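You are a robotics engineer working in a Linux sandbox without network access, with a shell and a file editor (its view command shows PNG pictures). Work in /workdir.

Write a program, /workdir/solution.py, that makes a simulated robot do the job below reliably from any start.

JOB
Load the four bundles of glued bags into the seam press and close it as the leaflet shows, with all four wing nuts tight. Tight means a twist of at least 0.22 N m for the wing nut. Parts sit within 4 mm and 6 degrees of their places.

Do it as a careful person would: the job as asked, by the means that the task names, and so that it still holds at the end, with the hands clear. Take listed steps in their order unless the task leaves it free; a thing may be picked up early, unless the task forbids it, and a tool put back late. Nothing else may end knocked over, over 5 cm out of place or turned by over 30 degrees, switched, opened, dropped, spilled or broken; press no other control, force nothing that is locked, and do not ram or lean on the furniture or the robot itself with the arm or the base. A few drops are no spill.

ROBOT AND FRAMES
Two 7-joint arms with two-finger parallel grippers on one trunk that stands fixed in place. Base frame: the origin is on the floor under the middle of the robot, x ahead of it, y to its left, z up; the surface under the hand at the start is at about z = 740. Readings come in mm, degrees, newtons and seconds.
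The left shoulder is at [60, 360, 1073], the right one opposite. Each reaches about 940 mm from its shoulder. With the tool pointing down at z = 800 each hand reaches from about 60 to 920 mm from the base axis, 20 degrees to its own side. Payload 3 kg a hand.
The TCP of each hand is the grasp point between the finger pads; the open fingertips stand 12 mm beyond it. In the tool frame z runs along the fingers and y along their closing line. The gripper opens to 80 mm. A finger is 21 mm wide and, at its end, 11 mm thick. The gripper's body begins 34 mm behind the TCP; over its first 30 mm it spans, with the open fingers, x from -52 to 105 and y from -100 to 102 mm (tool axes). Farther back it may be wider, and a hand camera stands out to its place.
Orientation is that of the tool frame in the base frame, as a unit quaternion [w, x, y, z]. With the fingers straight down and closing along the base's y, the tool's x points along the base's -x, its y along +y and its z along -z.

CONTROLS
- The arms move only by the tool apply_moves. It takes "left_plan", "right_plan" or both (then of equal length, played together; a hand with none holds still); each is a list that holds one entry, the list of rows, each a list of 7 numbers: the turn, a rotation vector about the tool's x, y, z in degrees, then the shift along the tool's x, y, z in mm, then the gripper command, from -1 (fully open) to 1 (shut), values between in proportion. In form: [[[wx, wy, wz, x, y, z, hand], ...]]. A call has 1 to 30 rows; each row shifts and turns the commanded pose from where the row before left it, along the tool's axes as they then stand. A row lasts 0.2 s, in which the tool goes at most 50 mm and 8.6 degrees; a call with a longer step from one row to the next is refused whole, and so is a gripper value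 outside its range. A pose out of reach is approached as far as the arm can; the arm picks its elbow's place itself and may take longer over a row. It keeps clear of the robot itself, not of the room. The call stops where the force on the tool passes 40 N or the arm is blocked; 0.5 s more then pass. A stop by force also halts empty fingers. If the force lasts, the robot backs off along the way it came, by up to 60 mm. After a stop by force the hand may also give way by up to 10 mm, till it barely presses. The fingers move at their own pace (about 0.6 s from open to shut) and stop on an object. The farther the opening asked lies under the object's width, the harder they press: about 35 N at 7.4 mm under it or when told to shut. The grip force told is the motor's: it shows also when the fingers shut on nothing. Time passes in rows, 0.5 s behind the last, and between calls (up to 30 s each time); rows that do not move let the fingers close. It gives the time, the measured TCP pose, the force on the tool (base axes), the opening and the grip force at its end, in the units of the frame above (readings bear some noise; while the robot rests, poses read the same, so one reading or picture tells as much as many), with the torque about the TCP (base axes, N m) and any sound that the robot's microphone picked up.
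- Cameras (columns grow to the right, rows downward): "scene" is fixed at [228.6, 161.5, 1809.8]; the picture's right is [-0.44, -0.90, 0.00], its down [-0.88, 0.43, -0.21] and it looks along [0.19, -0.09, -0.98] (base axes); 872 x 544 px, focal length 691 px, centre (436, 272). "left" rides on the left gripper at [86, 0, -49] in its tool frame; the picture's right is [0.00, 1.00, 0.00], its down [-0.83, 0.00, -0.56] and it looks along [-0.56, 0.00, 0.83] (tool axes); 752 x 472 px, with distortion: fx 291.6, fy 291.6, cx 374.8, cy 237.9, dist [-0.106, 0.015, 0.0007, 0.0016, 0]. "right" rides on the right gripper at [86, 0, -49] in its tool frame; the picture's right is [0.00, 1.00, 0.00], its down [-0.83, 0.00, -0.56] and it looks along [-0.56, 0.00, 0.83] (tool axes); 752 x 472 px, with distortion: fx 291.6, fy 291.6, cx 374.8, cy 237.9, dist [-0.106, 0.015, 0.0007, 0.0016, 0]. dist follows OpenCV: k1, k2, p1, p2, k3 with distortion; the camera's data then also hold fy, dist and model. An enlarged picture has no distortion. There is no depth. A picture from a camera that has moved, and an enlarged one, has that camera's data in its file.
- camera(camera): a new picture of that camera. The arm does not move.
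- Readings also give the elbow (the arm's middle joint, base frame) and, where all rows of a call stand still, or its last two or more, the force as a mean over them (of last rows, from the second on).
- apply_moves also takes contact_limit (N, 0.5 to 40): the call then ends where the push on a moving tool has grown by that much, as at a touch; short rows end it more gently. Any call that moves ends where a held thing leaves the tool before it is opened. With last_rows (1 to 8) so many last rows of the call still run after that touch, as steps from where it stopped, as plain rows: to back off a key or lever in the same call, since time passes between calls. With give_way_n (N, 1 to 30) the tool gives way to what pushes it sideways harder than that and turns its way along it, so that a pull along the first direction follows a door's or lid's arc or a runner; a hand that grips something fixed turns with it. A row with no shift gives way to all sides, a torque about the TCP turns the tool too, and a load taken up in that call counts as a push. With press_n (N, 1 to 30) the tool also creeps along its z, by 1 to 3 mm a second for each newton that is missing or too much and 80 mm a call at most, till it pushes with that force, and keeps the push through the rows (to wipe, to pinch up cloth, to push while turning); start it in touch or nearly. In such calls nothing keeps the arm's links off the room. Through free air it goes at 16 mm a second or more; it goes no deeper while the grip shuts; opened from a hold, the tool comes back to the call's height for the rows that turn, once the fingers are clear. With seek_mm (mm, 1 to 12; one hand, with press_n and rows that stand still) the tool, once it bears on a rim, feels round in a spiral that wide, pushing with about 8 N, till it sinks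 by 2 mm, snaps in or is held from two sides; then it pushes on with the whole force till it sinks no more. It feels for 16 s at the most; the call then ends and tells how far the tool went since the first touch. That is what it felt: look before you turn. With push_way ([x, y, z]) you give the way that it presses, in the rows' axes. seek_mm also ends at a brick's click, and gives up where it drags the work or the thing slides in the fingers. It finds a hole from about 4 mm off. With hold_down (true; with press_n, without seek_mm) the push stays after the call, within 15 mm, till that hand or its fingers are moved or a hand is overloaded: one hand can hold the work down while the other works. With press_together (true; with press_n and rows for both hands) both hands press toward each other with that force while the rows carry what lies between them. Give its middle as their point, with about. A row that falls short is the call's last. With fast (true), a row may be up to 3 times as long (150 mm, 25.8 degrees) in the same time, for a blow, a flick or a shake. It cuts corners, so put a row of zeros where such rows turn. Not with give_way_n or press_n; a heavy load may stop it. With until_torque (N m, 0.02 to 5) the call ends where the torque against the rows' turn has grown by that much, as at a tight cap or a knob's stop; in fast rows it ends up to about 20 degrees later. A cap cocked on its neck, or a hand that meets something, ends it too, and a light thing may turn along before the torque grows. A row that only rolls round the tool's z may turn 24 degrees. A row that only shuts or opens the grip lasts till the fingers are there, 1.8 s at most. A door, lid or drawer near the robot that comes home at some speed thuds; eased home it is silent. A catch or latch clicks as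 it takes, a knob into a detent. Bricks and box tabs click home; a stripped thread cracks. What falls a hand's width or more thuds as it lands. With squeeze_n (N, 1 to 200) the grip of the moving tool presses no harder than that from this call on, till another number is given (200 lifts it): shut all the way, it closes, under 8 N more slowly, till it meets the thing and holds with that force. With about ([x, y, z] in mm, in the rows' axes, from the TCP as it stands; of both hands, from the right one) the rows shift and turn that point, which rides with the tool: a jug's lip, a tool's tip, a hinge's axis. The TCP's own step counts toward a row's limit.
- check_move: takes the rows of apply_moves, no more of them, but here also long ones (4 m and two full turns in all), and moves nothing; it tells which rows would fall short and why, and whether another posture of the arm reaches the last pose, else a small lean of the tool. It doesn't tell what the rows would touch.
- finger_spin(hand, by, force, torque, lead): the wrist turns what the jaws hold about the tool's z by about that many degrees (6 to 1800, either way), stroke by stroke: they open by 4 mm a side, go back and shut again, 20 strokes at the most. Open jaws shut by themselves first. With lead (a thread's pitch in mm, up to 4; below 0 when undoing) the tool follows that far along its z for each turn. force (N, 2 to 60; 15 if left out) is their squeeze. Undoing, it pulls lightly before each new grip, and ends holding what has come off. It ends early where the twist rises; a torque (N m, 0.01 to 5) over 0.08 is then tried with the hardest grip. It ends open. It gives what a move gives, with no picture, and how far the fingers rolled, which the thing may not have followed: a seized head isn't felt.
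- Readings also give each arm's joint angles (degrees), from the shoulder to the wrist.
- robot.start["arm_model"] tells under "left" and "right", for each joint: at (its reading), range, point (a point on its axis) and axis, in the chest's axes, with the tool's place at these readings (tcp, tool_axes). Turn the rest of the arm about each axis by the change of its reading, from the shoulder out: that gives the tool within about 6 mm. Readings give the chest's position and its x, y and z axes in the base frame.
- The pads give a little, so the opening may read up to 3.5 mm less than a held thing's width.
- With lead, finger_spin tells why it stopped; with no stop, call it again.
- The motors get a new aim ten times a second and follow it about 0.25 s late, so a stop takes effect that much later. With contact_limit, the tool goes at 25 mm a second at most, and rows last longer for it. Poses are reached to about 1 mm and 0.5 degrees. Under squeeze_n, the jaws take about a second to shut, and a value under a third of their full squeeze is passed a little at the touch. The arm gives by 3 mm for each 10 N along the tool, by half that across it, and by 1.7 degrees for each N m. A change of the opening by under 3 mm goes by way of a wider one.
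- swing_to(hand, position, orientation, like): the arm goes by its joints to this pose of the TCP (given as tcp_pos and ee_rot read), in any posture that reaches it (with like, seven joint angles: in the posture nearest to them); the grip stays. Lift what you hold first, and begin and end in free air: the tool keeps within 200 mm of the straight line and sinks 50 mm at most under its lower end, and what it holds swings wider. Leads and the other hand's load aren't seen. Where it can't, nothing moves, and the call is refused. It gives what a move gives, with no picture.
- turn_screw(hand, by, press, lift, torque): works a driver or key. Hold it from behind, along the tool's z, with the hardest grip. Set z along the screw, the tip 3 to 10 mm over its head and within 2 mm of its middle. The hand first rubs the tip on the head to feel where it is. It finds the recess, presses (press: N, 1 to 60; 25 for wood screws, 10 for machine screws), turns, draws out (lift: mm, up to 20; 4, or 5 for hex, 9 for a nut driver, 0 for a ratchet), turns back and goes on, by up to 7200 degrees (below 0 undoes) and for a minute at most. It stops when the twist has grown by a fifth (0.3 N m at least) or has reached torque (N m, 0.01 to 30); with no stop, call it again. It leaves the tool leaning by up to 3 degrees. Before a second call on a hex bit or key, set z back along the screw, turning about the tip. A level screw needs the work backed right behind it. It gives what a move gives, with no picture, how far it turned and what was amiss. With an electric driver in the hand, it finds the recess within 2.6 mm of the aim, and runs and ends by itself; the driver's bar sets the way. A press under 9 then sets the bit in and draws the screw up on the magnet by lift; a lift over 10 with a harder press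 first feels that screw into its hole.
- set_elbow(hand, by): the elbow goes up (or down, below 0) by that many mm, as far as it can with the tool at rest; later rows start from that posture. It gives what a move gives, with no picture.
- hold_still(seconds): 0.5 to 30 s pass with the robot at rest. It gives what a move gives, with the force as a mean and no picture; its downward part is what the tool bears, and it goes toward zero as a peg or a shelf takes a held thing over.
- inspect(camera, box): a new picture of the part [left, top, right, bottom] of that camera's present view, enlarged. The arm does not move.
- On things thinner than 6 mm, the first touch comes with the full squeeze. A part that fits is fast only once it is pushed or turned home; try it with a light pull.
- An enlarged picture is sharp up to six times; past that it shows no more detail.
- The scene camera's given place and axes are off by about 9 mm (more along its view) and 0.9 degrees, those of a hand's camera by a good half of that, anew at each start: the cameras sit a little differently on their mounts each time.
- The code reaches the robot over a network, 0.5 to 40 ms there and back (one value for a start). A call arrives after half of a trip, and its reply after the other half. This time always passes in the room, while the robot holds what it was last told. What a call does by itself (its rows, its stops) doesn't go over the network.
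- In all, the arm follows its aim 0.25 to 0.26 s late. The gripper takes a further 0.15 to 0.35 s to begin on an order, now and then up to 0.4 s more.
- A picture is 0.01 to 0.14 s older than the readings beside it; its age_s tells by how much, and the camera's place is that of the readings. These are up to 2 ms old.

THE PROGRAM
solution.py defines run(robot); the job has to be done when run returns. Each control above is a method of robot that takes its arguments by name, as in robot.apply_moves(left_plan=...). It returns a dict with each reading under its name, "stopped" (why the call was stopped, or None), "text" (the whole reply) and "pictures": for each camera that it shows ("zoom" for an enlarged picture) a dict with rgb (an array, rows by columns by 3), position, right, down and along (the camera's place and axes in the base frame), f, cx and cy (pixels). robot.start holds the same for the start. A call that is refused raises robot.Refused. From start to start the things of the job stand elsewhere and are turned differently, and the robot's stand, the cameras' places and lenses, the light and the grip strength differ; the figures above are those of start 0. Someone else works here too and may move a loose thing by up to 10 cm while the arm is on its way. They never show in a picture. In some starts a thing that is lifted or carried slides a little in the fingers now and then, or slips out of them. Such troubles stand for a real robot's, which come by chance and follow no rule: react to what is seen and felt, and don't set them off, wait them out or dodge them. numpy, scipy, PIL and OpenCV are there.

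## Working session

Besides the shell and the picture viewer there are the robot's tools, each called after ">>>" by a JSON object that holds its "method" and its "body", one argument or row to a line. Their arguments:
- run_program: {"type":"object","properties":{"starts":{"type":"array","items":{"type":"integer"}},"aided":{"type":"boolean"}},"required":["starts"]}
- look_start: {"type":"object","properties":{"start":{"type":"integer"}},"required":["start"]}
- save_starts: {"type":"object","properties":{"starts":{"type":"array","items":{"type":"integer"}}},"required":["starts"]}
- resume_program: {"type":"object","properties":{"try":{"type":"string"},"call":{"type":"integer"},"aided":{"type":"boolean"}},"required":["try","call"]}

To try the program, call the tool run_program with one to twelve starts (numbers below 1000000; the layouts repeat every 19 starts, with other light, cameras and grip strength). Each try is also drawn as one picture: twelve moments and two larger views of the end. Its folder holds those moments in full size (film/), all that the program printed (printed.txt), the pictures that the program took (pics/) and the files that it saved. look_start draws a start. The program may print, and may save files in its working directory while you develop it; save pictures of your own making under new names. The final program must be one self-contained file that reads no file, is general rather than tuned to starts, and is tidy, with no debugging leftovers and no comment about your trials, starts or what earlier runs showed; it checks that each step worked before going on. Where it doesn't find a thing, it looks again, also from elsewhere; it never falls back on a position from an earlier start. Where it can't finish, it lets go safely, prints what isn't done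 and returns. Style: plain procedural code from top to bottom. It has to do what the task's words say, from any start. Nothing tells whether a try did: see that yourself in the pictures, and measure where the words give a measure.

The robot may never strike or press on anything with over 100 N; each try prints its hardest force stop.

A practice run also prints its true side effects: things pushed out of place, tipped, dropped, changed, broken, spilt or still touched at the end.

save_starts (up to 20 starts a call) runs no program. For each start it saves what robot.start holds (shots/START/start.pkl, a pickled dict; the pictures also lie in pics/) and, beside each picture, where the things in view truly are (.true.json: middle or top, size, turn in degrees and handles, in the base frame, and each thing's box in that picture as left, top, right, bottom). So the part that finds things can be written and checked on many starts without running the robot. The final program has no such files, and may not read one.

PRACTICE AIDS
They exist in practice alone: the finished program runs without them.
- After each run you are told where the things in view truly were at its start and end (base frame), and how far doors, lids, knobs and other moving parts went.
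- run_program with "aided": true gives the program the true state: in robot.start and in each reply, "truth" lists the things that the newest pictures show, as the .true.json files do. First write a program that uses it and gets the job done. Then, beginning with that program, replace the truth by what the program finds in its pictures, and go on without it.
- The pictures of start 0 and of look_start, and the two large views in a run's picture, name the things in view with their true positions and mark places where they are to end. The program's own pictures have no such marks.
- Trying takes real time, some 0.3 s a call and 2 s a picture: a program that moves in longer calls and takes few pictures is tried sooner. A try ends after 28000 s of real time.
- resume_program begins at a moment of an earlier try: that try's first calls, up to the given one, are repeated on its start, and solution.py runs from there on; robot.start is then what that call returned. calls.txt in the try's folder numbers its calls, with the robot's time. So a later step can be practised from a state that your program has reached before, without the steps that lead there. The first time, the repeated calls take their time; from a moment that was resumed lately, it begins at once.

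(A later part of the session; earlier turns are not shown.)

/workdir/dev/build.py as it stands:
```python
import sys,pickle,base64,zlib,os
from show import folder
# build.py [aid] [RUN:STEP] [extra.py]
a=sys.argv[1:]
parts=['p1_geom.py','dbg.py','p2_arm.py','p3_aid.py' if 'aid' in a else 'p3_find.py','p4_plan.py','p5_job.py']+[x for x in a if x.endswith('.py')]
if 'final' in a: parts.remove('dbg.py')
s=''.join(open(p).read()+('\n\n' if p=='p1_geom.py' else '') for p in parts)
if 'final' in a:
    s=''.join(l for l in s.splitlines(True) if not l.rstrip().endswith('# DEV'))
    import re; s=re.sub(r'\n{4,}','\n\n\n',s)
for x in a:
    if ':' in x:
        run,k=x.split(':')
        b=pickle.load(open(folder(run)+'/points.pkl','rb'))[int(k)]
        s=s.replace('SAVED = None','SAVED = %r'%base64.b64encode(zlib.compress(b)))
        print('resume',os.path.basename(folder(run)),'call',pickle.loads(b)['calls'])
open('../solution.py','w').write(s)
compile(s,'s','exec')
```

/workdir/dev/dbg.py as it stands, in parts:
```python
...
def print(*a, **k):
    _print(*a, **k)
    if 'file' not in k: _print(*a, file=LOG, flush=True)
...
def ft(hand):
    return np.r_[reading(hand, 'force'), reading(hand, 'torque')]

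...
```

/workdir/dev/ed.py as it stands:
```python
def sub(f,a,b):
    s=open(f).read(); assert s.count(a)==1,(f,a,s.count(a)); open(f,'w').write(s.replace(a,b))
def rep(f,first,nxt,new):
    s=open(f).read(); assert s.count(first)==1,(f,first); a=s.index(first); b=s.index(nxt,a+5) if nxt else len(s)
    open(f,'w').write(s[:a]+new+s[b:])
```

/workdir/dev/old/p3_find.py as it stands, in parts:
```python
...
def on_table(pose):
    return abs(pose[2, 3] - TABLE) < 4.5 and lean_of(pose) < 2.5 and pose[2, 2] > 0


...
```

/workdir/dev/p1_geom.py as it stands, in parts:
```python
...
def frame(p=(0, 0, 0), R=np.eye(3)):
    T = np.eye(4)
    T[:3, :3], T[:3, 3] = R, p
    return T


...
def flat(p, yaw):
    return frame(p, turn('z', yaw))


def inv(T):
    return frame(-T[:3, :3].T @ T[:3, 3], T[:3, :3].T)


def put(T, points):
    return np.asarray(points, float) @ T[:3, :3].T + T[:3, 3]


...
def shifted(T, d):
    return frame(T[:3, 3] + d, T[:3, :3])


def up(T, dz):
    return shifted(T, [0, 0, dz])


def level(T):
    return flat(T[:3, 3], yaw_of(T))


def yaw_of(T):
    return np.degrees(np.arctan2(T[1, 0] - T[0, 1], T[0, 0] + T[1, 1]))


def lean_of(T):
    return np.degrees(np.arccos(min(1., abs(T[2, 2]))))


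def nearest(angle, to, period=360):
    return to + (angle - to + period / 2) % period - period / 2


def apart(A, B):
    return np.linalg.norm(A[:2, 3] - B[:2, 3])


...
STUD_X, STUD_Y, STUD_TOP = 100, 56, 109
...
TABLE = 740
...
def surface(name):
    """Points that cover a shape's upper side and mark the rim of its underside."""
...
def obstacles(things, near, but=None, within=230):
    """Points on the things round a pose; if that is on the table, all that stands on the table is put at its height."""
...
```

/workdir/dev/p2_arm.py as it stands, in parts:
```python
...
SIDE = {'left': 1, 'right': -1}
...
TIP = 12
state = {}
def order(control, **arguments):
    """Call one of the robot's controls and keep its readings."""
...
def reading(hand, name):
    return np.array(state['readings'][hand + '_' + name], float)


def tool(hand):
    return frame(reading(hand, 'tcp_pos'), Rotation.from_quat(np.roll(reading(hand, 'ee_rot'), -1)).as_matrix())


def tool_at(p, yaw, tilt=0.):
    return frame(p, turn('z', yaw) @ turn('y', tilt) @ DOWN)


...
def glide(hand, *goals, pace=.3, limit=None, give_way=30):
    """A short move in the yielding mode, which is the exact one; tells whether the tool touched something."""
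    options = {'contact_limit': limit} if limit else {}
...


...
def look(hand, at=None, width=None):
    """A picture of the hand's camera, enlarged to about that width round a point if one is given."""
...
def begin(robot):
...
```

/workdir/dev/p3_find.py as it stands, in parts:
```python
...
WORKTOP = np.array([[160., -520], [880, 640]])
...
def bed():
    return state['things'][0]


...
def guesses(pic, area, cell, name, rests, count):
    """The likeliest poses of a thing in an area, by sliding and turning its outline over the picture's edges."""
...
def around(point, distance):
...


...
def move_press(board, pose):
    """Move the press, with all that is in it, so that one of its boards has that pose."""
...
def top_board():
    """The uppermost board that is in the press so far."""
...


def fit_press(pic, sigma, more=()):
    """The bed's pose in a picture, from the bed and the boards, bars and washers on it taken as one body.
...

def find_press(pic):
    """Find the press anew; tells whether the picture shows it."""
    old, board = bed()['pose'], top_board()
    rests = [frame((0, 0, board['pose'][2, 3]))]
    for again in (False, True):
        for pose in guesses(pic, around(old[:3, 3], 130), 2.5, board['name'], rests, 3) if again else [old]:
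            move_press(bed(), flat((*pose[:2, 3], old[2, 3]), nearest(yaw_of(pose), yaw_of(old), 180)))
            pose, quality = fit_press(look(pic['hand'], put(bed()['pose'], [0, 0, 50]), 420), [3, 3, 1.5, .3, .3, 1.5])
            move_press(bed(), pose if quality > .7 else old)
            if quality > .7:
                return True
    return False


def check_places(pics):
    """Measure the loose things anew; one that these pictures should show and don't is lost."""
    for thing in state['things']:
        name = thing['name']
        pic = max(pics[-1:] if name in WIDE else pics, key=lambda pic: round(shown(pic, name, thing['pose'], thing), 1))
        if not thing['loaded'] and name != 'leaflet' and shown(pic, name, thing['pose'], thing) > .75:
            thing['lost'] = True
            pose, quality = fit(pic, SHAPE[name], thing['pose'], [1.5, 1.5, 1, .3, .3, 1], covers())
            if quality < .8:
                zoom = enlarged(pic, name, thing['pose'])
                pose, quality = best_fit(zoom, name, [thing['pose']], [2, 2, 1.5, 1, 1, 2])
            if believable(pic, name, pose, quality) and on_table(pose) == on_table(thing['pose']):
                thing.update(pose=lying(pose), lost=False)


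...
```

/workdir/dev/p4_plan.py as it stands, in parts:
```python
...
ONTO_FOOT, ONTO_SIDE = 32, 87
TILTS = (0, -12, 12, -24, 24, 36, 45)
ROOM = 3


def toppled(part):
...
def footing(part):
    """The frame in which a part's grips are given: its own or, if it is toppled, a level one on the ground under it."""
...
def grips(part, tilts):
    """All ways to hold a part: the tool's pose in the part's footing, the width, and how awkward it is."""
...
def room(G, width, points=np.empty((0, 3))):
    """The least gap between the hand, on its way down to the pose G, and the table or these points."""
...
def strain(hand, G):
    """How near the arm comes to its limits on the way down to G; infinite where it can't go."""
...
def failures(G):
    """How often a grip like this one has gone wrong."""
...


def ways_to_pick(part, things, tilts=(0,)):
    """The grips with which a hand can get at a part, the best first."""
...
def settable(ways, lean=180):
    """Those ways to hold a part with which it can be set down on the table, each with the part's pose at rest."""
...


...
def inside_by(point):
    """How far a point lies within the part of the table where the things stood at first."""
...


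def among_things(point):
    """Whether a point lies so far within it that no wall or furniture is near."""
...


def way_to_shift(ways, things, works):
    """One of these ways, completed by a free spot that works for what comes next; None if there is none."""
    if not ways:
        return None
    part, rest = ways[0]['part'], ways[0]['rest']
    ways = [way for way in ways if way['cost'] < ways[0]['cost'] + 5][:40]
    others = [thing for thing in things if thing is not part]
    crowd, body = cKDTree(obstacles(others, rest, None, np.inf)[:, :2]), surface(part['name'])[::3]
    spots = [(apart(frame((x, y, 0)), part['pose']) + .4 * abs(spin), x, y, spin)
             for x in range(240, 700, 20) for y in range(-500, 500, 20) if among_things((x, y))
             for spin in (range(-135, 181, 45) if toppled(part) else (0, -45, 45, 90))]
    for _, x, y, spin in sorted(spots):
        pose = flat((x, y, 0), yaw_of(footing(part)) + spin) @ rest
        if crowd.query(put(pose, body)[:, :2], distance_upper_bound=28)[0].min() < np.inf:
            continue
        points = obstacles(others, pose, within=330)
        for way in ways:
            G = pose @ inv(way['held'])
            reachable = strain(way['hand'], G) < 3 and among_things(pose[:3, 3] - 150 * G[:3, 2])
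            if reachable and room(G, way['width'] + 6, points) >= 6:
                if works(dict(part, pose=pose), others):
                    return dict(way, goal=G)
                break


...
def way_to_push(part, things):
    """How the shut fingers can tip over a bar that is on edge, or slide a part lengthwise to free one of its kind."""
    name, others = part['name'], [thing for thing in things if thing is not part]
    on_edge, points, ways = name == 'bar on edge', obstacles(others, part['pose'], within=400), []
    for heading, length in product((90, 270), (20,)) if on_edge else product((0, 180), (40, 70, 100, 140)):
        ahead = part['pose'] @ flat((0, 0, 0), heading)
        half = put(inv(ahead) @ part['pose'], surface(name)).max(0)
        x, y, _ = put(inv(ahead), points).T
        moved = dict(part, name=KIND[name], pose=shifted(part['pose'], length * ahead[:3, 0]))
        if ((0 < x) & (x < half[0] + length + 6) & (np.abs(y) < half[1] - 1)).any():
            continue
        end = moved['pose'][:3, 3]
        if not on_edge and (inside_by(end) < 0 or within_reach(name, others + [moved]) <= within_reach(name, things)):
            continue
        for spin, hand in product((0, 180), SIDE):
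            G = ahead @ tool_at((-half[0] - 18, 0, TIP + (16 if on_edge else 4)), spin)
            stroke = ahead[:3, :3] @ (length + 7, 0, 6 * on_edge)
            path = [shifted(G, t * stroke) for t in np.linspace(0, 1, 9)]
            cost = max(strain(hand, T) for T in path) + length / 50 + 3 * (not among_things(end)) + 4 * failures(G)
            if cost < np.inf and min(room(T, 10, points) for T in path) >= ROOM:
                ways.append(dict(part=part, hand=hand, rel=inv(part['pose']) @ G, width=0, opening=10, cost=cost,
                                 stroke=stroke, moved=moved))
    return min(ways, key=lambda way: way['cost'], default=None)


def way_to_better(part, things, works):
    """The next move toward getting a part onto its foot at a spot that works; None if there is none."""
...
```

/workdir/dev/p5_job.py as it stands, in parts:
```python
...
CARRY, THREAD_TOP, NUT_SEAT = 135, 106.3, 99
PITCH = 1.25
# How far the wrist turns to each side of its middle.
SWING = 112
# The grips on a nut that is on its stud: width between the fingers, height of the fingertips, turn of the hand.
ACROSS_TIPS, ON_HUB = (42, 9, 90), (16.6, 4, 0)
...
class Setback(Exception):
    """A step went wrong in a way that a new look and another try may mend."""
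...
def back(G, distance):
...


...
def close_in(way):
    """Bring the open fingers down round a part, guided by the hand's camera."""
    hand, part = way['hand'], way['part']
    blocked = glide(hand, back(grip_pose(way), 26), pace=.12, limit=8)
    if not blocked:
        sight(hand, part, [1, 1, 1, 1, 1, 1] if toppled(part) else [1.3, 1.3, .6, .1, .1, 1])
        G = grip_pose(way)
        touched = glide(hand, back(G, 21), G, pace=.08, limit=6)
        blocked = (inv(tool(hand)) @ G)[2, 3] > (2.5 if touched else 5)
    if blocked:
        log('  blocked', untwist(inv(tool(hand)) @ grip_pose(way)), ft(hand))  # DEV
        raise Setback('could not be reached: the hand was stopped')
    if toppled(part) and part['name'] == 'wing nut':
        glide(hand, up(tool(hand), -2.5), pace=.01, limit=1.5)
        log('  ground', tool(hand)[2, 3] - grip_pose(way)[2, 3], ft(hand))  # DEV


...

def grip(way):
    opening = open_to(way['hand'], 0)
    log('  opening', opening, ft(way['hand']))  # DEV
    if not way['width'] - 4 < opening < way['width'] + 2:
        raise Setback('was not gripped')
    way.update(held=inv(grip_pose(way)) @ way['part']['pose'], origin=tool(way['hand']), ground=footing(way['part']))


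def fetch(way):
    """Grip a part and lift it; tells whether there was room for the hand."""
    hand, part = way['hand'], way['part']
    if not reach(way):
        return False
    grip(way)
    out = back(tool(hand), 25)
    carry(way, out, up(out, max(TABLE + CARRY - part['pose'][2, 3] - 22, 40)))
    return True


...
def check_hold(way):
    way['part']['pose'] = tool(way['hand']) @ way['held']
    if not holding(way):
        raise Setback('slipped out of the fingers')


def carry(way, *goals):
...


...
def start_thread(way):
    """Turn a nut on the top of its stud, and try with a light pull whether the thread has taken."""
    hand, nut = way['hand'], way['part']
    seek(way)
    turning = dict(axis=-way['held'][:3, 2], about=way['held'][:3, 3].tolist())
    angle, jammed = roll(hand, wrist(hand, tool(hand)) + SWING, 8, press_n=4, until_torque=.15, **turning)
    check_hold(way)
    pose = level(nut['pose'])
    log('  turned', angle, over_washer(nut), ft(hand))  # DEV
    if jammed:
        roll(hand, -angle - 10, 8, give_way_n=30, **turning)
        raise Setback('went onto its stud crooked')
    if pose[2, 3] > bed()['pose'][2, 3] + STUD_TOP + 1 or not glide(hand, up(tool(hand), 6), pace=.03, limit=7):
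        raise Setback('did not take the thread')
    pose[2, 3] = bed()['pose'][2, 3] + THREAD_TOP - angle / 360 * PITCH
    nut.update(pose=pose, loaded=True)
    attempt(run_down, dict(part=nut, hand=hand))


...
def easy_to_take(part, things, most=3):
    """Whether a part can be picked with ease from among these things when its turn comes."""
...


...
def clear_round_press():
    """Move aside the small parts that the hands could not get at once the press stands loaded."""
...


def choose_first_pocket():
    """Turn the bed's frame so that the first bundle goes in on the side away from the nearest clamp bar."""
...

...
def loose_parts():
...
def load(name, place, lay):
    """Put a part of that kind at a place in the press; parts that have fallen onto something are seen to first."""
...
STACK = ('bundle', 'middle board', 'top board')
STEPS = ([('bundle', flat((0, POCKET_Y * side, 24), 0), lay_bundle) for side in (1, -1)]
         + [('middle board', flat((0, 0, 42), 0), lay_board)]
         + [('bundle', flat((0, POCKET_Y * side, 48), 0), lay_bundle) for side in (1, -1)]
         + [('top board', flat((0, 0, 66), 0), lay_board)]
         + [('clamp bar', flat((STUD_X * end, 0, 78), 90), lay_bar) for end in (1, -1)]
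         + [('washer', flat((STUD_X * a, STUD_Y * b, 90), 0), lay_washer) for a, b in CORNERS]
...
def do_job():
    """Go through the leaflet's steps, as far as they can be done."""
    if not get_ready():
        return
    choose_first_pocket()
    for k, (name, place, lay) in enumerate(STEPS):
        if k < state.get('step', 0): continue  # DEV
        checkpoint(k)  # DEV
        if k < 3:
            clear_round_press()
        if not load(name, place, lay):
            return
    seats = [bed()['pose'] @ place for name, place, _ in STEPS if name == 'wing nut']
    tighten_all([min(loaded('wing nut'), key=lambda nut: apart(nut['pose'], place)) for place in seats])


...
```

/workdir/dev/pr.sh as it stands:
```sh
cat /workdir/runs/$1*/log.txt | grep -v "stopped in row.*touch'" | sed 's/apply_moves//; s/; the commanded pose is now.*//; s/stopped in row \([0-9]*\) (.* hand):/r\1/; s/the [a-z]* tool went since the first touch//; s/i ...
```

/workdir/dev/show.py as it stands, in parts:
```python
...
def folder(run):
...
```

View /workdir/runs/048_start82/film.png

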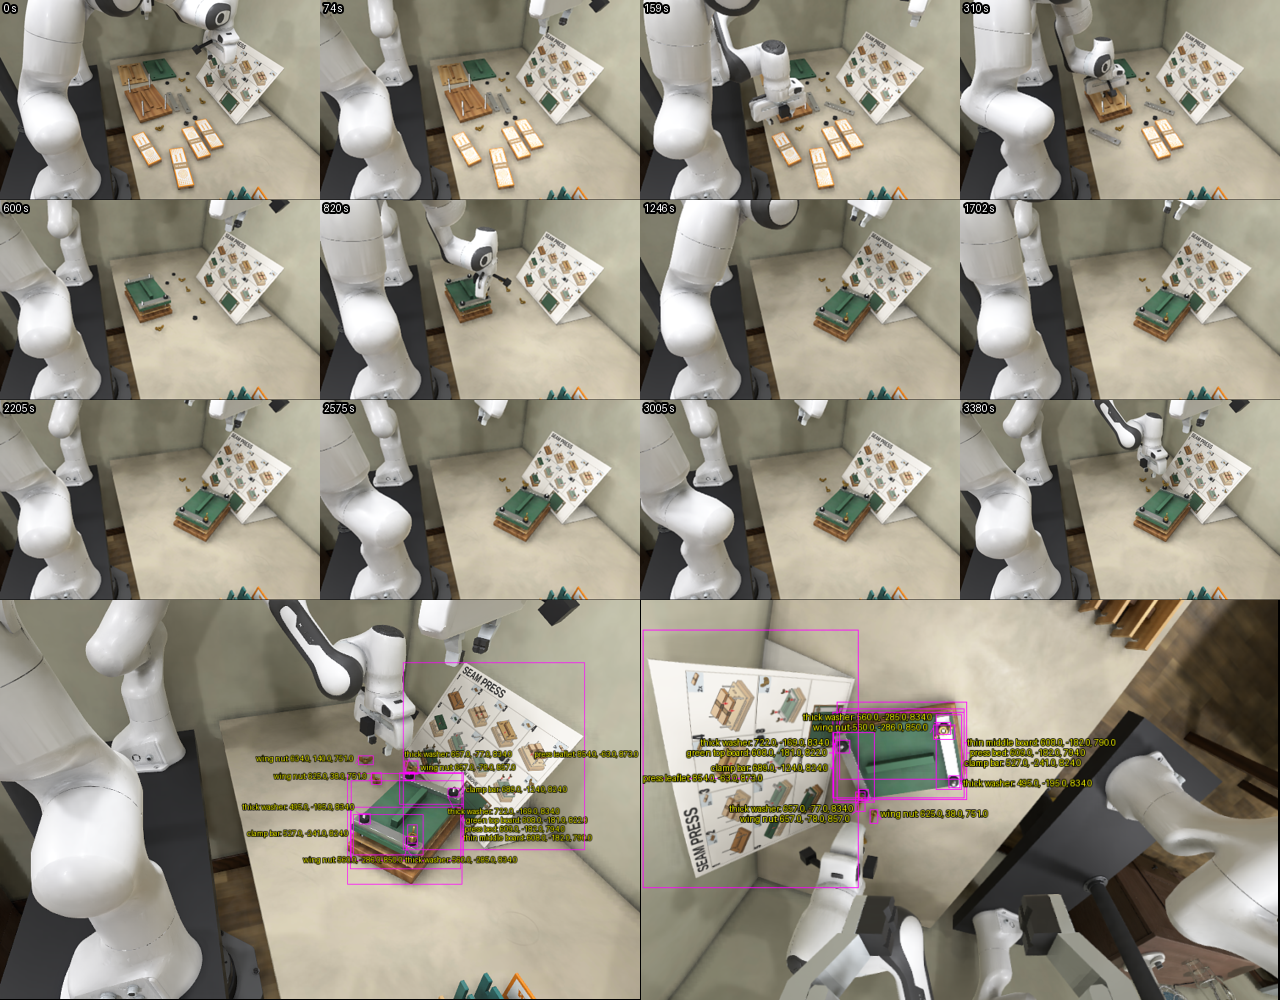

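```bash
cd /workdir/dev; cat > x14.py <<'E'


def run(robot):
    begin(robot)
    state['grip']['right'] = 1.
    hand = 'right'
    z0 = tool(hand)[2, 3]
    print('start', tool(hand)[:3, 3], ft(hand), reading(hand, 'opening'))
    r = glide(hand, up(tool(hand), 6), pace=.03, limit=7)
    print('pull', r, round(tool(hand)[2, 3] - z0, 1), ft(hand), reading(hand, 'opening'))
    order('hold_still', seconds=.5)
    print('mean', round(tool(hand)[2, 3] - z0, 1), ft(hand))
    for k in range(6):
        r = glide(hand, up(tool(hand), 3), pace=.05)
        print('more', r, round(tool(hand)[2, 3] - z0, 1), ft(hand), reading(hand, 'opening'))
    glide(hand, up(tool(hand), z0 - 1 - tool(hand)[2, 3]), pace=.1)
    print('down', round(tool(hand)[2, 3] - z0, 1), ft(hand))
    for k in range(8):
        r = glide(hand, up(tool(hand), 1), pace=.05)
        print('step', r, round(tool(hand)[2, 3] - z0, 1), ft(hand), reading(hand, 'opening'))
E
python build.py x14.py; cat tplan.py; bash pr.sh 043_start65 200 | grep "SHIFT\|FETCH\|STEP\|PUSH" | head -24
```

```text
import pickle,time,sys
for f in ('p1_geom.py','p2_arm.py','p3_find.py','p4_plan.py','p5_job.py'): exec(open(f).read())
L=pickle.load(open('layouts.pkl','rb'))
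def shift(way):
    p=way['part']; out.append(f"[shift {p['name']} {p['pose'][:2,3].round().tolist()} -> {(way['goal']@way['held'])[:2,3].round().tolist()} {way['hand'][0]} c{way['cost']:.1f} g{way['opening']-way['width']:.1f} t{lean_of(way['rel']):.0f}]")
    p['pose']=(way['goal']@way['held'])
def put_in(way,place,lay):
    if way['part']['name']=='bundle': out.append(f"b{abs(way['rel'][0,3]):.0f}{way['hand'][0]}")
    if way['cost']>5: out.append(f"{way['part']['name']}:{way['hand'][0]}{way['cost']:.0f}")
    way['part'].update(pose=bed()['pose']@place@way['spin'],loaded=True); return True
def survey(): raise KeyError
for i in map(int,sys.argv[1:]) if sys.argv[1:] else range(19):
    t0=time.time(); things=[]; out=[]
    for n,T in L[i]:
        if not any(t['name']==n and apart(t['pose'],T)<5 for t in things): things.append(dict(name=n,pose=T,loaded=n=='bed',lost=False))
    things.sort(key=lambda t:t['name']!='bed')
    state.update(things=things,failed=[],table=cv2.convexHull(obstacles(things,np.eye(4),None,np.inf)[:,:2].astype(np.float32)))
    choose_first_pocket()
    for k,(name,place,lay) in enumerate(STEPS):
        if k<3: clear_round_press()
        if not any(p['name']==name for p in loose_parts()): continue
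        try: load(name,place,lay)
        except KeyError: out.append('NONE '+name)
    print(i,round(time.time()-t0,1),' '.join(out).replace('.0','').replace('shift ','')[:420],flush=True)
[77 86s] STEP 0
[77 86s] SHIFT to [563.05 -17. 759.5 ] 0.0 part lean 0.0
[77 86s] FETCH clamp bar left [513.35 -10.63 738.46] rel [-24. 0. 19.5] -3.88 0.0 open 27.5 cost 9.84
[105 123s] SHIFT to [556.27 -22.93 756.42] 12.0 part lean 0.0
[105 123s] FETCH clamp bar left [524.26 69.11 738.67] rel [-33. 0. 16.42] -11.05 12.0 open 33.15 cost 2.15
[123 164s] SHIFT to [540. 120. 757.23] 24.0 part lean 0.0
[123 164s] FETCH washer right [275.22 98.39 739.39] rel [ 0. 0. 17.23] 18.59 24.0 open 28.57 cost 4.64
[143 210s] FETCH bundle left [ 414.53 -244.11 740.9 ] rel [38. -0. 24.] 9.9 0.0 open 65 cost 0.64
[166 254s] STEP 1
[166 254s] FETCH bundle right [ 529.35 -288.66 741.12] rel [-38. 0. 24.] 46.45 0.0 open 65 cost 0.66
[189 297s] STEP 2
[189 297s] SHIFT to [ 436.51 -261.33 763.38] 36.0 part lean 0.0
[189 297s] FETCH clamp bar left [277.55 -67.11 738.55] rel [-60. 0. 23.38] 19.63 36.0 open 28.6 cost 14.89
[208 344s] FETCH middle board right [358. 276.87 739.97] rel [ 0. 0. 19.5] -14.4 0.0 open 26 cost 0.03
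[234 392s] STEP 3
[234 392s] FETCH bundle left [ 316.11 -251.07 740.21] rel [ 8. -0. 24.] 14.91 0.0 open 65 cost 0.07
[257 433s] STEP 4
[257 433s] FETCH bundle right [ 682.17 -360.52 741.06] rel [-8. 0. 24.] 36.2 0.0 open 65 cost 0.11
[280 474s] STEP 5
[280 474s] FETCH top board left [545.89 286.95 740.74] rel [ 0. 0. 26.5] -37.51 0.0 open 26 cost 0.04
[306 515s] STEP 6
[306 515s] FETCH clamp bar left [ 477.41 -221.93 740. ] rel [-24. 0. 14.5] -34.98 0.0 open 33.02 cost 0.98
[331 559s] STEP 7
[331 559s] FETCH clamp bar right [579.37 -0.09 740. ] rel [45. 0. 14.5] -36.18 0.0 open 34 cost 2.69
```

>>> {"method": "resume_program", "body": {
  "try": "048_start82",
  "call": 556
}}

```text
start 82: the program ran to its end; ended at 964 s after 17 calls; force stops 0; side effects: sp nut0 is still touched; picture: runs/049_start82/film.png
truly, at the start (base frame, mm): press bed middle [386.0, -1.0, 794.0], turned -82.0 degrees; glued sleeve bundle middle [312.0, -284.0, 749.0], turned -78.0 degrees; glued sleeve bundle middle [414.0, -403.0, 749.0], turned -98.0 degrees; thin middle board middle [365.0, 311.0, 748.0], turned -90.0 degrees; glued sleeve bundle middle [511.0, -312.0, 749.0], turned 92.0 degrees; glued sleeve bundle middle [584.0, -285.0, 749.0], turned -90.0 degrees; green top board middle [537.0, 310.0, 756.0], turned -90.0 degrees; clamp bar middle [514.0, -31.0, 746.0], turned -1.0 degrees; clamp bar middle [563.0, -58.0, 746.0], turned 177.0 degrees; thick washer middle [540.0, 143.0, 744.0], turned 159.0 degrees; thick washer middle [692.0, 207.0, 744.0], turned 149.0 degrees; thick washer middle [520.0, -195.0, 744.0], turned -33.0 degrees; thick washer middle [573.0, -174.0, 744.0], turned -13.0 degrees; wing nut middle [655.0, -78.0, 751.0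], turned -70.0 degrees; wing nut middle [630.0, 141.0, 751.0], turned -17.0 degrees; wing nut middle [625.0, 39.0, 751.0], turned -78.0 degrees
truly, at the end (base frame, mm): press bed middle [383.0, -1.0, 798.0], turned -83.0 degrees; glued sleeve bundle middle [345.0, -5.0, 778.0], turned -83.0 degrees; thin middle board middle [384.0, 0.0, 794.0], turned -82.0 degrees; glued sleeve bundle middle [420.0, 4.0, 800.0], turned 97.0 degrees; glued sleeve bundle middle [346.0, -5.0, 802.0], turned -83.0 degrees; green top board middle [384.0, -1.0, 826.0], turned -83.0 degrees; clamp bar middle [398.0, -101.0, 826.0], turned -83.0 degrees; clamp bar middle [372.0, 97.0, 830.0], turned -83.0 degrees; thick washer middle [426.0, 104.0, 839.0], turned 160.0 degrees; thick washer middle [316.0, 90.0, 842.0], turned 154.0 degrees; thick washer middle [453.0, -94.0, 835.0], turned -31.0 degrees; thick washer middle [342.0, -107.0, 838.0], turned -19.0 degrees; wing nut middle [316.0, 90.0, 864.0], turned -96.0 degrees; wing nut middle [630.0, 141.0, 751.0], turned -17.0 degrees; wing nut middle [625.0, 39.0, 751.0], turned -78.0 degrees; wing nut middle [453.0, -94.0, 851.0], turned -59.0 degrees
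start [318.1  90.2 866.5] [ 3.4   5.    3.2  -0.13  0.06  0.01] 40.4
pull True 0.0 [-1.9  -0.6   0.    0.    0.04 -0.04] 40.4
mean 0.0 [-2.7  -1.1  -0.6  -0.04  0.04 -0.04]
more False 0.0 [-0.2   0.3  -9.1  -0.03  0.02 -0.01] 40.4
more False 1.2 [  1.7   -2.4  -11.4    0.08   0.03  -0.02] 40.4
more False 5.1 [ 1.70e+00 -3.50e+00 -1.16e+01  1.30e-01 -1.00e-02  2.00e-02] 40.4
more False 7.5 [ 3.70e+00 -3.30e+00 -1.24e+01  9.00e-02  1.00e-02  1.00e-02] 40.4
more False 11.8 [  3.3   -3.3  -12.7    0.08  -0.02   0.02] 40.4
more False 14.2 [  3.4   -3.6  -13.     0.14  -0.05   0.02] 40.4
down 2.6 [-4.7   7.3  -4.6  -0.16  0.04  0.04]
step False 2.8 [-4.9   4.9  -5.9   0.02  0.08 -0.02] 40.4
step False 3.1 [-3.4   5.   -6.4   0.07  0.03  0.02] 40.4
step False 4.5 [-3.1   4.3  -7.3   0.08  0.08  0.04] 40.4
step False 4.3 [-2.9   5.1  -7.7   0.12  0.05  0.1 ] 40.4
step False 6.7 [-2.7   2.9  -8.    0.15  0.04  0.03] 40.4
step False 7.2 [-2.    2.5  -8.6   0.15  0.04  0.03] 40.4
step False 6.4 [-2.    0.9  -8.7   0.14  0.06  0.03] 40.4
step False 8.0 [-1.2   2.4  -9.4   0.15  0.06  0.03] 40.4
```

```bash
cd /workdir/dev; export OMP_NUM_THREADS=1; grep -h "hop \[0. 0.\] False" ../runs/04[78]_*/log.txt | sed 's/[][]/ /g' | awk '{print $(NF-3)}' | sort -n | awk '{a[NR]=$1} END{for(i=1;i<=NR;i+=4) printf "%s ",a[i]; print ""}'
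cat > t51.py <<'E'
import pickle,time,sys,re
from show import load as loadp, folder, draw, sheet
for f in ('p1_geom.py','p2_arm.py','p3_find.py','p4_plan.py','p5_job.py'): exec(open(f).read())
def log(*a): pass
np.set_printoptions(precision=1,suppress=True,linewidth=200)
for run,k in (('43.65',2),('48.84',0),('48.84',2),('48.84',4),('48.84',5),('48.84',7)):
    state.update(pickle.loads(pickle.load(open(folder(run)+'/points.pkl','rb'))[k]))
    bar=min((t for t in loose_parts() if t['name']=='clamp bar'),key=lambda t:t['pose'][0,3])
    print(run,k,bar['pose'][:3,3],yaw_of(bar['pose']),bed()['pose'][:3,3],yaw_of(bed()['pose']))
    points=obstacles(state['things'],bar['pose'],bar); res=[]
    for rel,width,awk in grips(bar,TILTS):
        G=bar['pose']@rel
        st=min(strain(h,G) for h in SIDE)
        res.append((room(G,width,points),st,rel[0,3],rel[2,3],lean_of(rel)))
    res.sort(reverse=True)
    print('  any',np.array(res[:3]).tolist()); print('  reach',np.round([r for r in res if r[1]<np.inf][:3],1).tolist())
    print('  push',way_to_push(bar,state['things']) is not None, 'better',way_to_better(bar,state['things'],easy_to_take) is not None)
E
python t51.py; python show.py 48.84 356 365 n >/dev/null
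```

```text
-4.6 -3.3 -3.2 -2.7 -2.6 -2.4 -2.1 -2. -1.7 -1.6 -1.5 -1.2 -1.1 -1. -0.9 -0.8 -0.8 -0.7 -0.6 -0.3 
43.65 2 [277.6 -67.1 738.6] 88.54426303513864 [395.7 -10.4 740.6] 91.87100483032093
  any [[5.361510763287811, 0.001013459650549533, -60.0, 20.879949081570338, 36.00000000000001], [4.604523471340713, 0.001013459650549533, -60.0, 23.379949081570338, 36.00000000000001], [3.6004615537310087, 0.001013459650549533, -60.0, 18.379949081570338, 36.00000000000001]]
  reach [[5.4, 0.0, -60.0, 20.9, 36.0], [4.6, 0.0, -60.0, 23.4, 36.0], [3.6, 0.0, -60.0, 18.4, 36.0]]
  push False better True
48.84 0 [277.  -67.9 738.2] 88.20604755881583 [396.8  -9.  740.1] 91.88389756171853
  any [[6.705487149175383, 0.0009687222353326111, -60.0, 23.379949081570338, 36.00000000000001], [5.27143055138805, 0.0009687222353326111, -60.0, 20.879949081570338, 36.00000000000001], [3.581576400623021, 0.0005681275524244471, -12.0, 17.733280244007112, 23.999999999999975]]
  reach [[6.7, 0.0, -60.0, 23.4, 36.0], [5.3, 0.0, -60.0, 20.9, 36.0], [3.6, 0.0, -12.0, 17.7, 24.0]]
  push False better False
48.84 2 [279.4 -66.4 737.9] 88.31253983067239 [397.6 -10.7 739.5] 91.85067946749801
  any [[5.315571807020888, 0.0009285526043287822, -60.0, 20.879949081570338, 36.00000000000001], [3.9646929180157713, 0.0009285526043287822, -60.0, 23.379949081570338, 36.00000000000001], [3.5732900182670164, 0.0009285526043287822, -60.0, 18.379949081570338, 36.00000000000001]]
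  reach [[5.3, 0.0, -60.0, 20.9, 36.0], [4.0, 0.0, -60.0, 23.4, 36.0], [3.6, 0.0, -60.0, 18.4, 36.0]]
  push False better False
48.84 4 [279.4 -66.4 737.9] 88.31253983067239 [396.6 -10.1 739.2] 91.67721333699393
  any [[0.5856012059105069, 0.0009285526043287822, -60.0, 23.379949081570338, 36.00000000000001], [0.3454617515430414, 0.0009285526043287822, -60.0, 23.40990257669732, 45.00000000000001], [-1.4223052014233417, 0.0009285526043287822, -60.0, 20.90990257669732, 45.00000000000001]]
  reach [[0.6, 0.0, -60.0, 23.4, 36.0], [0.3, 0.0, -60.0, 23.4, 45.0], [-1.4, 0.0, -60.0, 20.9, 45.0]]
  push False better False
48.84 5 [279.4 -66.4 737.9] 88.31253983067239 [396.   -9.9 739. ] 91.63611597712958
  any [[3.2162250151932312, 0.0009285526043287822, -60.0, 23.40990257669732, 45.00000000000001], [1.448458062226905, 0.0009285526043287822, -60.0, 20.90990257669732, 45.00000000000001], [0.8650349641623052, 0.0009285526043287822, -60.0, 23.379949081570338, 36.00000000000001]]
  reach [[3.2, 0.0, -60.0, 23.4, 45.0], [1.4, 0.0, -60.0, 20.9, 45.0], [0.9, 0.0, -60.0, 23.4, 36.0]]
  push False better True
48.84 7 [279.4 -66.4 737.9] 88.31253983067239 [396.   -9.8 739.9] 91.9154805840497
  any [[-2.399802605831269, 0.0009285526043287822, -60.0, 20.90990257669732, 45.00000000000001], [-2.907068093304929, 0.0009285526043287822, -60.0, 18.40990257669732, 45.00000000000001], [-4.035841575152347, 0.0009285526043287822, -60.0, 23.40990257669732, 45.00000000000001]]
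  reach [[-2.4, 0.0, -60.0, 20.9, 45.0], [-2.9, 0.0, -60.0, 18.4, 45.0], [-4.0, 0.0, -60.0, 23.4, 45.0]]
  push False better False
```

View /workdir/runs/048_start84/film.png

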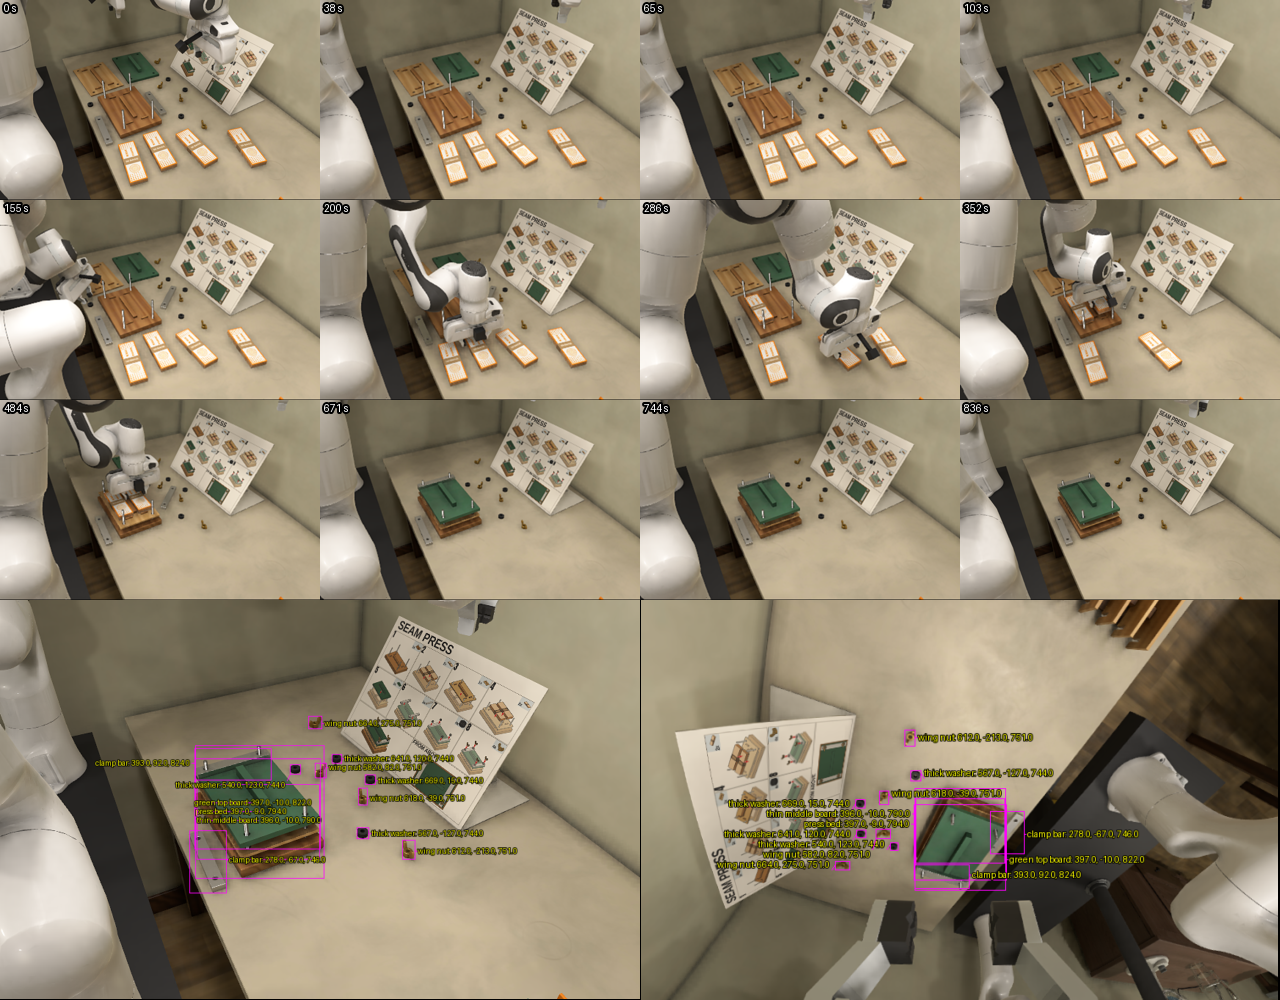

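```bash
cd /workdir/dev; export OMP_NUM_THREADS=1
cat > t52.py <<'E'
import pickle,time,sys,re,collections
from show import load as loadp, folder, draw, sheet
for f in ('p1_geom.py','p2_arm.py','p3_find.py','p4_plan.py','p5_job.py'): exec(open(f).read())
def log(*a): pass
np.set_printoptions(precision=1,suppress=True,linewidth=200)
for run,k in (('48.84',0),('48.84',1),('48.84',2),('48.84',3)):
    state.update(pickle.loads(pickle.load(open(folder(run)+'/points.pkl','rb'))[k]))
    part=min((t for t in loose_parts() if t['name']=='clamp bar'),key=lambda t:t['pose'][0,3])
    things=state['things']
    ways=settable(ways_to_pick(part,things,TILTS))
    print(run,k,[(w['hand'],round(w['cost'],1),round(lean_of(w['rel']))) for w in ways][:8])
    if not ways: continue
    rest=ways[0]['rest']
    ways = [way for way in ways if way['cost'] < ways[0]['cost'] + 5][:40]
    others = [thing for thing in things if thing is not part]
    crowd, body = cKDTree(obstacles(others, rest, None, np.inf)[:, :2]), surface(part['name'])[::3]
    C=collections.Counter(); good=[]
    for x in range(240,700,20):
      for y in range(-500,500,20):
        if not among_things((x,y)): continue
        for spin in range(-135,181,45):
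            pose = flat((x, y, 0), yaw_of(footing(part)) + spin) @ rest
            d=crowd.query(put(pose, body)[:, :2], distance_upper_bound=28)[0].min()
            if d<15: C['crowd']+=1; continue
            points = obstacles(others, pose, within=330)
            for way in ways:
                G = pose @ inv(way['held'])
                r=('near' if d<28 else '', 'spin' if spin not in (0,-45,45,90) else '', 'strain' if strain(way['hand'], G)>=3 else '', 'wall' if not among_things(pose[:3, 3] - 150 * G[:3, 2]) else '', 'room' if room(G, way['width'] + 6, points) < 6 else '')
                if not r[2] and not r[4]: r+=('' if easy_to_take(dict(part,pose=pose),others) else 'works',)
                C[' '.join(filter(None,r))]+=1
    print('  ',{k:v for k,v in C.items() if 'strain' not in k and 'room' not in k})
E
timeout 550 python t52.py
```

```text
48.84 0 [('right', np.float64(9.8), 0), ('left', np.float64(10.1), 0), ('left', np.float64(10.3), 24), ('right', np.float64(10.4), 0), ('right', np.float64(10.6), 24), ('left', np.float64(10.7), 0), ('right', np.float64(11.9), 0), ('left', np.float64(12.1), 36)]
   {'crowd': 5218, 'near': 31, 'near spin': 21, 'near works': 4}
48.84 1 [('left', np.float64(11.8), 36), ('left', np.float64(12.1), 36), ('left', np.float64(13.4), 36)]
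   {'crowd': 5157, 'near works': 1, 'near': 1}
48.84 2 [('left', np.float64(12.1), 36), ('left', np.float64(13.2), 36), ('left', np.float64(16.0), 36)]
   {'crowd': 5008, 'near works': 1, 'near': 1}
48.84 3 []
```

```bash
cd /workdir/dev; mkdir -p old/048; cp p*.py dbg.py old/048/; python - <<'E'
from ed import sub, rep
p='p4_plan.py'
sub(p,'''    for _, x, y, spin in sorted(spots):
        pose = flat((x, y, 0), yaw_of(footing(part)) + spin) @ rest
        if crowd.query(put(pose, body)[:, :2], distance_upper_bound=28)[0].min() < np.inf:
            continue
''','''    for (least, most), (_, x, y, spin) in product(((28, np.inf), (15, 28)), sorted(spots)):
        pose = flat((x, y, 0), yaw_of(footing(part)) + spin) @ rest
        if not least <= crowd.query(put(pose, body)[:, :2], distance_upper_bound=28)[0].min() <= most:
            continue
''')
sub(p,'''    """One of these ways, completed by a free spot that works for what comes next; None if there is none."""''','''    """One of these ways, completed by a free spot that works for what comes next, a roomy one if there is any."""''')
sub(p,'''        for spin, hand in product((0, 180), SIDE):
            G = ahead @ tool_at((-half[0] - 18, 0, TIP + (16 if on_edge else 4)), spin)
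            stroke = ahead[:3, :3] @ (length + 7, 0, 6 * on_edge)
            path = [shifted(G, t * stroke) for t in np.linspace(0, 1, 9)]
            cost = max(strain(hand, T) for T in path) + length / 50 + 3 * (not among_things(end)) + 4 * failures(G)
''','''        for (spin, tilt), hand in product(PUSHES[:2] if on_edge else PUSHES, SIDE):
            behind = half[0] + (18 if tilt == 0 else 24)
            G = ahead @ tool_at((-behind, 0, 0), spin, tilt) @ frame((0, 0, -TIP))
            G = up(G, (16 if on_edge else 4) + 5 * np.sin(np.radians(abs(tilt))))
            stroke = ahead[:3, :3] @ (length + 7, 0, 6 * on_edge)
            path = [shifted(G, t * stroke) for t in np.linspace(0, 1, 9)]
            cost = max(strain(hand, T) for T in path) + length / 50 + .12 * abs(tilt)
            cost += 3 * (not among_things(end)) + 4 * failures(G)
''')
sub(p,'''TILTS = (0, -12, 12, -24, 24, 36, 45)
''','''TILTS = (0, -12, 12, -24, 24, 36, 45)
# The turn and the tilt of the hand for a push: upright, or leaning aside to keep clear of the press.
PUSHES = [(0, 0), (180, 0)] + list(product((90, 270), (-24, 24)))
''')

j='p5_job.py'
sub(j,'''def fetch(way):
''','''def held_fast(hand, height, step, most):
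    """Lift what the hand holds by that height, step by step; tells whether it came to pull back with over that force."""
    for _ in range(int(np.ceil(height / step))):
        glide(hand, up(tool(hand), step), pace=.07, give_way=4)
        log('  pull', ft(hand))  # DEV
        if reading(hand, 'force')[2] < -most:
            return True
    return False


def draw_out(way):
    """Lift a part clear of the press, making sure that the press does not come along."""
    if held_fast(way['hand'], TABLE + CARRY - way['part']['pose'][2, 3], 6, HEAVIEST):
        raise Setback('is stuck')
    check_hold(way)


def fetch(way):
''')
sub(j,'''    grip(way)
    out = back(tool(hand), 25)
''','''    grip(way)
    if not on_table(way['ground']):
        draw_out(way)
    out = back(tool(hand), 25)
''')
sub(j,'''    carry(way, out, up(out, max(TABLE + CARRY - part['pose'][2, 3] - 22, 40)))
''','''    carry(way, out, up(out, max(TABLE + CARRY - part['pose'][2, 3] - 22, 15)))
''')
sub(j,'''PITCH = 1.25
''','''PITCH = 1.25
# No part on its own weighs on the hand with this many newtons; a corner of the press weighs more.
HEAVIEST = 7
''')
sub(j,'''    if pose[2, 3] > bed()['pose'][2, 3] + STUD_TOP + 1 or not glide(hand, up(tool(hand), 6), pace=.03, limit=7):
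''','''    if not held_fast(hand, 8, 2, 4.5):
''')
sub(j,'''    hand, part = way['hand'], way['part']
    if glide(hand, up(tool(hand), max(TABLE + CARRY - part['pose'][2, 3], 1)), pace=.1, limit=15, give_way=4):
        raise Setback('is stuck')
    free''','''    way['part']['pose'] = tool(way['hand']) @ way['held']
    draw_out(way)
    free''')
sub(j,'''        if k < 3:
            clear_round_press()''','''        if name in STACK:
            clear_round_press()''')
sub(j,'''    for k, (name, place, lay) in enumerate(STEPS):
        if k < state.get('step', 0): continue  # DEV
''','''    k = -1  # DEV
    for name, place, lay in STEPS:
        k += 1  # DEV
        if k < state.get('step', 0): continue  # DEV
''')

f='p3_find.py'
rep(f,'def find_press(pic):','def check_places','''def find_press(pic):
    """Find the press anew: where it was, else near there, else anywhere; tells whether the picture shows it."""
    old, board = bed()['pose'], top_board()
    rests = [frame((0, 0, board['pose'][2, 3]))]
    for area in (None, around(old[:3, 3], 130), WORKTOP):
        for pose in [old] if area is None else guesses(pic, area, 2.5, board['name'], rests, 3):
            move_press(bed(), flat((*pose[:2, 3], old[2, 3]), nearest(yaw_of(pose), yaw_of(old), 180)))
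            pose, quality = fit_press(look(pic['hand'], put(bed()['pose'], [0, 0, 50]), 420), [3, 3, 1.5, .3, .3, 1.5])
            move_press(bed(), pose if quality > .7 else old)
            if quality > .7:
                return True
    return False


''')
E
grep -n "move_press" p3_find.py | head -3; grep -h "hop \[0. 0.\] False" ../runs/04[78]_*/log.txt | sed 's/[][]/ /g' | awk '{print $(NF-3)}' | sort -n | head -8 | tr '\n' ' '; grep -B12 "hop \[0. 0.\] False.* -[34]\.[0-9] *-\?0\.[0-9]* *-\?0\.[0-9]* *-\?0\.[0-9]* *\]" ../runs/04[78]_*/log.txt | grep FETCH | awk '{print $4,$5}' | sort | uniq -c
```

```text
264:def move_press(board, pose):
330:            move_press(bed(), flat((*pose[:2, 3], old[2, 3]), nearest(yaw_of(pose), yaw_of(old), 180)))
332:            move_press(bed(), pose if quality > .7 else old)
-4.6 -3.9 -3.6 -3.4 -3.3 -3.3 -3.2 -3.2      10 top board
```

```bash
cd /workdir/dev; python - <<'E'
from ed import sub, rep
j='p5_job.py'
rep(j,'def held_fast','def draw_out','''def held_fast(hand, height, step, most, **options):
    """Lift the hand by that height, step by step; tells whether what it holds came to pull back with over that force."""
    for _ in range(int(np.ceil(height / step))):
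        glide(hand, up(tool(hand), step), pace=.07, **options)
        log('  pull', tool(hand)[2, 3], ft(hand))  # DEV
        if reading(hand, 'force')[2] < -most:
            return True
    return False


''')
sub(j,"6, HEAVIEST):","6, HEAVIEST, give_way=4):")
sub(j,'''    """Lift the hand by that height, step by step; tells whether what it holds came to pull back with over that force."""''','''    """Lift the hand by that height, step by step; tells whether what it holds pulled back with over that force."""''')
E
cat > x15.py <<'E'


_held_fast = held_fast
FOOLED = []
def held_fast(hand, height, step, most, **options):
    r = _held_fast(hand, height, step, most, **options)
    if most < 5 and not FOOLED:
        FOOLED.append(1)
        return False
    return r
E
cat stop.py; python build.py 48.82:13 x15.py stop.py
cat > tplan2.py <<'E'
import pickle,time,sys,collections
d=sys.argv[1]
for f in ('p1_geom.py','p2_arm.py','p3_find.py','p4_plan.py','p5_job.py'): exec(open(d+'/'+f).read())
def log(*a): pass
L=pickle.load(open('layouts.pkl','rb'))
def shift(way):
    p=way['part']; out.append(f"[{p['name']} {p['pose'][:2,3].round().tolist()}>{(way['goal']@way['held'])[:2,3].round().tolist()} t{lean_of(way['rel']):.0f}]")
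    p['pose']=level(way['goal']@way['held'])@noise()
def push(way):
    p=way['part']; out.append(f"[PUSH {p['name']} {p['pose'][:2,3].round().tolist()}>{way['moved']['pose'][:2,3].round().tolist()} t{lean_of(way['rel']):.0f}]")
    p.update(way['moved']); p['pose']=p['pose']@noise()
def put_in(way,place,lay):
    out.append(way['part']['name'][0]+(f"{way['cost']:.0f}" if way['cost']>5 else ''))
    way['part'].update(pose=bed()['pose']@place@way['spin'],loaded=True); return True
def attempt(action,way,*a): return action(way,*a)
def survey(): raise KeyError
def noise(): return flat(np.r_[rng.normal(size=2)*.9,0],rng.normal()*.3)
def stranger():
    for _ in range(200):
        P=loose_parts()
        if not P: return
        p=P[rng.integers(len(P))]; a=rng.uniform(0,6.28); r=rng.uniform(30,100)
        new=dict(p,pose=shifted(p['pose'],[r*np.cos(a),r*np.sin(a),0])@flat((0,0,0),rng.uniform(-15,15)))
        pts=put(new['pose'],surface(p['name']))
        if min(inside_by(q) for q in pts[::7])>-10 and cKDTree(obstacles(state['things'],np.eye(4),p,np.inf)[:,:2]).query(pts[:,:2])[0].min()>8:
            p['pose']=new['pose']; out.append(f"<{p['name']} to {p['pose'][:2,3].round().tolist()}>"); return
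for seed in range(int(sys.argv[2]),int(sys.argv[3])):
    i=seed%19; rng=np.random.default_rng(seed)
    t0=time.time(); things=[]; out=[]
    for n,T in L[i]:
        if not any(t['name']==n and apart(t['pose'],T)<5 for t in things): things.append(dict(name=n,pose=up(T@noise(),rng.normal()*.5),loaded=n=='bed',lost=False))
    things.sort(key=lambda t:t['name']!='bed')
    state.update(things=things,failed=[],table=cv2.convexHull(obstacles(things,np.eye(4),None,np.inf)[:,:2].astype(np.float32)))
    choose_first_pocket(); when=rng.integers(0,14); ok='ok'
    for k,(name,place,lay) in enumerate(STEPS):
        if k==when: stranger()
        if k<(3 if 'old' in d else 6): clear_round_press()
        if not any(p['name']==name for p in loose_parts()): continue
        try:
            if not load(name,place,lay): ok='FAIL'; break
        except KeyError: out.append('NONE '+name); ok='FAIL'; break
    print(seed,i,ok,round(time.time()-t0),' '.join(out).replace('.0','')[:520],flush=True)
E
export OMP_NUM_THREADS=1; (nohup python tplan2.py . 0 57 > a.txt 2>&1 &)
```

```text
_checkpoint = checkpoint
def checkpoint(k):
    first = state.setdefault('first step', k)
    _checkpoint(k)
    if k >= first + 2: raise KeyboardInterrupt
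resume 048_start82 call 534
```

>>> {"method": "resume_program", "body": {
  "try": "048_start82",
  "call": 534
}}

```text
start 82: the program ran to its end; ended at 1276 s after 168 calls; force stops 0; side effects: none; picture: runs/050_start82/film.png
truly, at the start (base frame, mm): press bed middle [386.0, -1.0, 794.0], turned -82.0 degrees; glued sleeve bundle middle [312.0, -284.0, 749.0], turned -78.0 degrees; glued sleeve bundle middle [414.0, -403.0, 749.0], turned -98.0 degrees; thin middle board middle [365.0, 311.0, 748.0], turned -90.0 degrees; glued sleeve bundle middle [511.0, -312.0, 749.0], turned 92.0 degrees; glued sleeve bundle middle [584.0, -285.0, 749.0], turned -90.0 degrees; green top board middle [537.0, 310.0, 756.0], turned -90.0 degrees; clamp bar middle [514.0, -31.0, 746.0], turned -1.0 degrees; clamp bar middle [563.0, -58.0, 746.0], turned 177.0 degrees; thick washer middle [540.0, 143.0, 744.0], turned 159.0 degrees; thick washer middle [692.0, 207.0, 744.0], turned 149.0 degrees; thick washer middle [520.0, -195.0, 744.0], turned -33.0 degrees; thick washer middle [573.0, -174.0, 744.0], turned -13.0 degrees; wing nut middle [655.0, -78.0, 751.0], turned -70.0 degrees; wing nut middle [630.0, 141.0, 751.0], turned -17.0 degrees; wing nut middle [625.0, 39.0, 751.0], turned -78.0 degrees
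truly, at the end (base frame, mm): press bed middle [379.0, -1.0, 794.0], turned -82.0 degrees; thin middle board middle [380.0, 0.0, 790.0], turned -82.0 degrees; green top board middle [379.0, 0.0, 822.0], turned -82.0 degrees; clamp bar middle [394.0, -100.0, 824.0], turned -82.0 degrees; clamp bar middle [366.0, 97.0, 824.0], turned -82.0 degrees; thick washer middle [420.0, 106.0, 834.0], turned 160.0 degrees; thick washer middle [309.0, 90.0, 834.0], turned 154.0 degrees; thick washer middle [448.0, -93.0, 835.0], turned -30.0 degrees; thick washer middle [338.0, -107.0, 834.0], turned -18.0 degrees; wing nut middle [310.0, 90.0, 850.0], turned 104.0 degrees; wing nut middle [630.0, 141.0, 751.0], turned -17.0 degrees; wing nut middle [338.0, -108.0, 850.0], turned -50.0 degrees; wing nut middle [449.0, -92.0, 850.0], turned -58.0 degrees
The wing nut did not take the thread; looking again.
ABORT
real 978 MB 137 cpu 13
Not done: 1 x wing nut to put in, 4 x wing nut to tighten.
```

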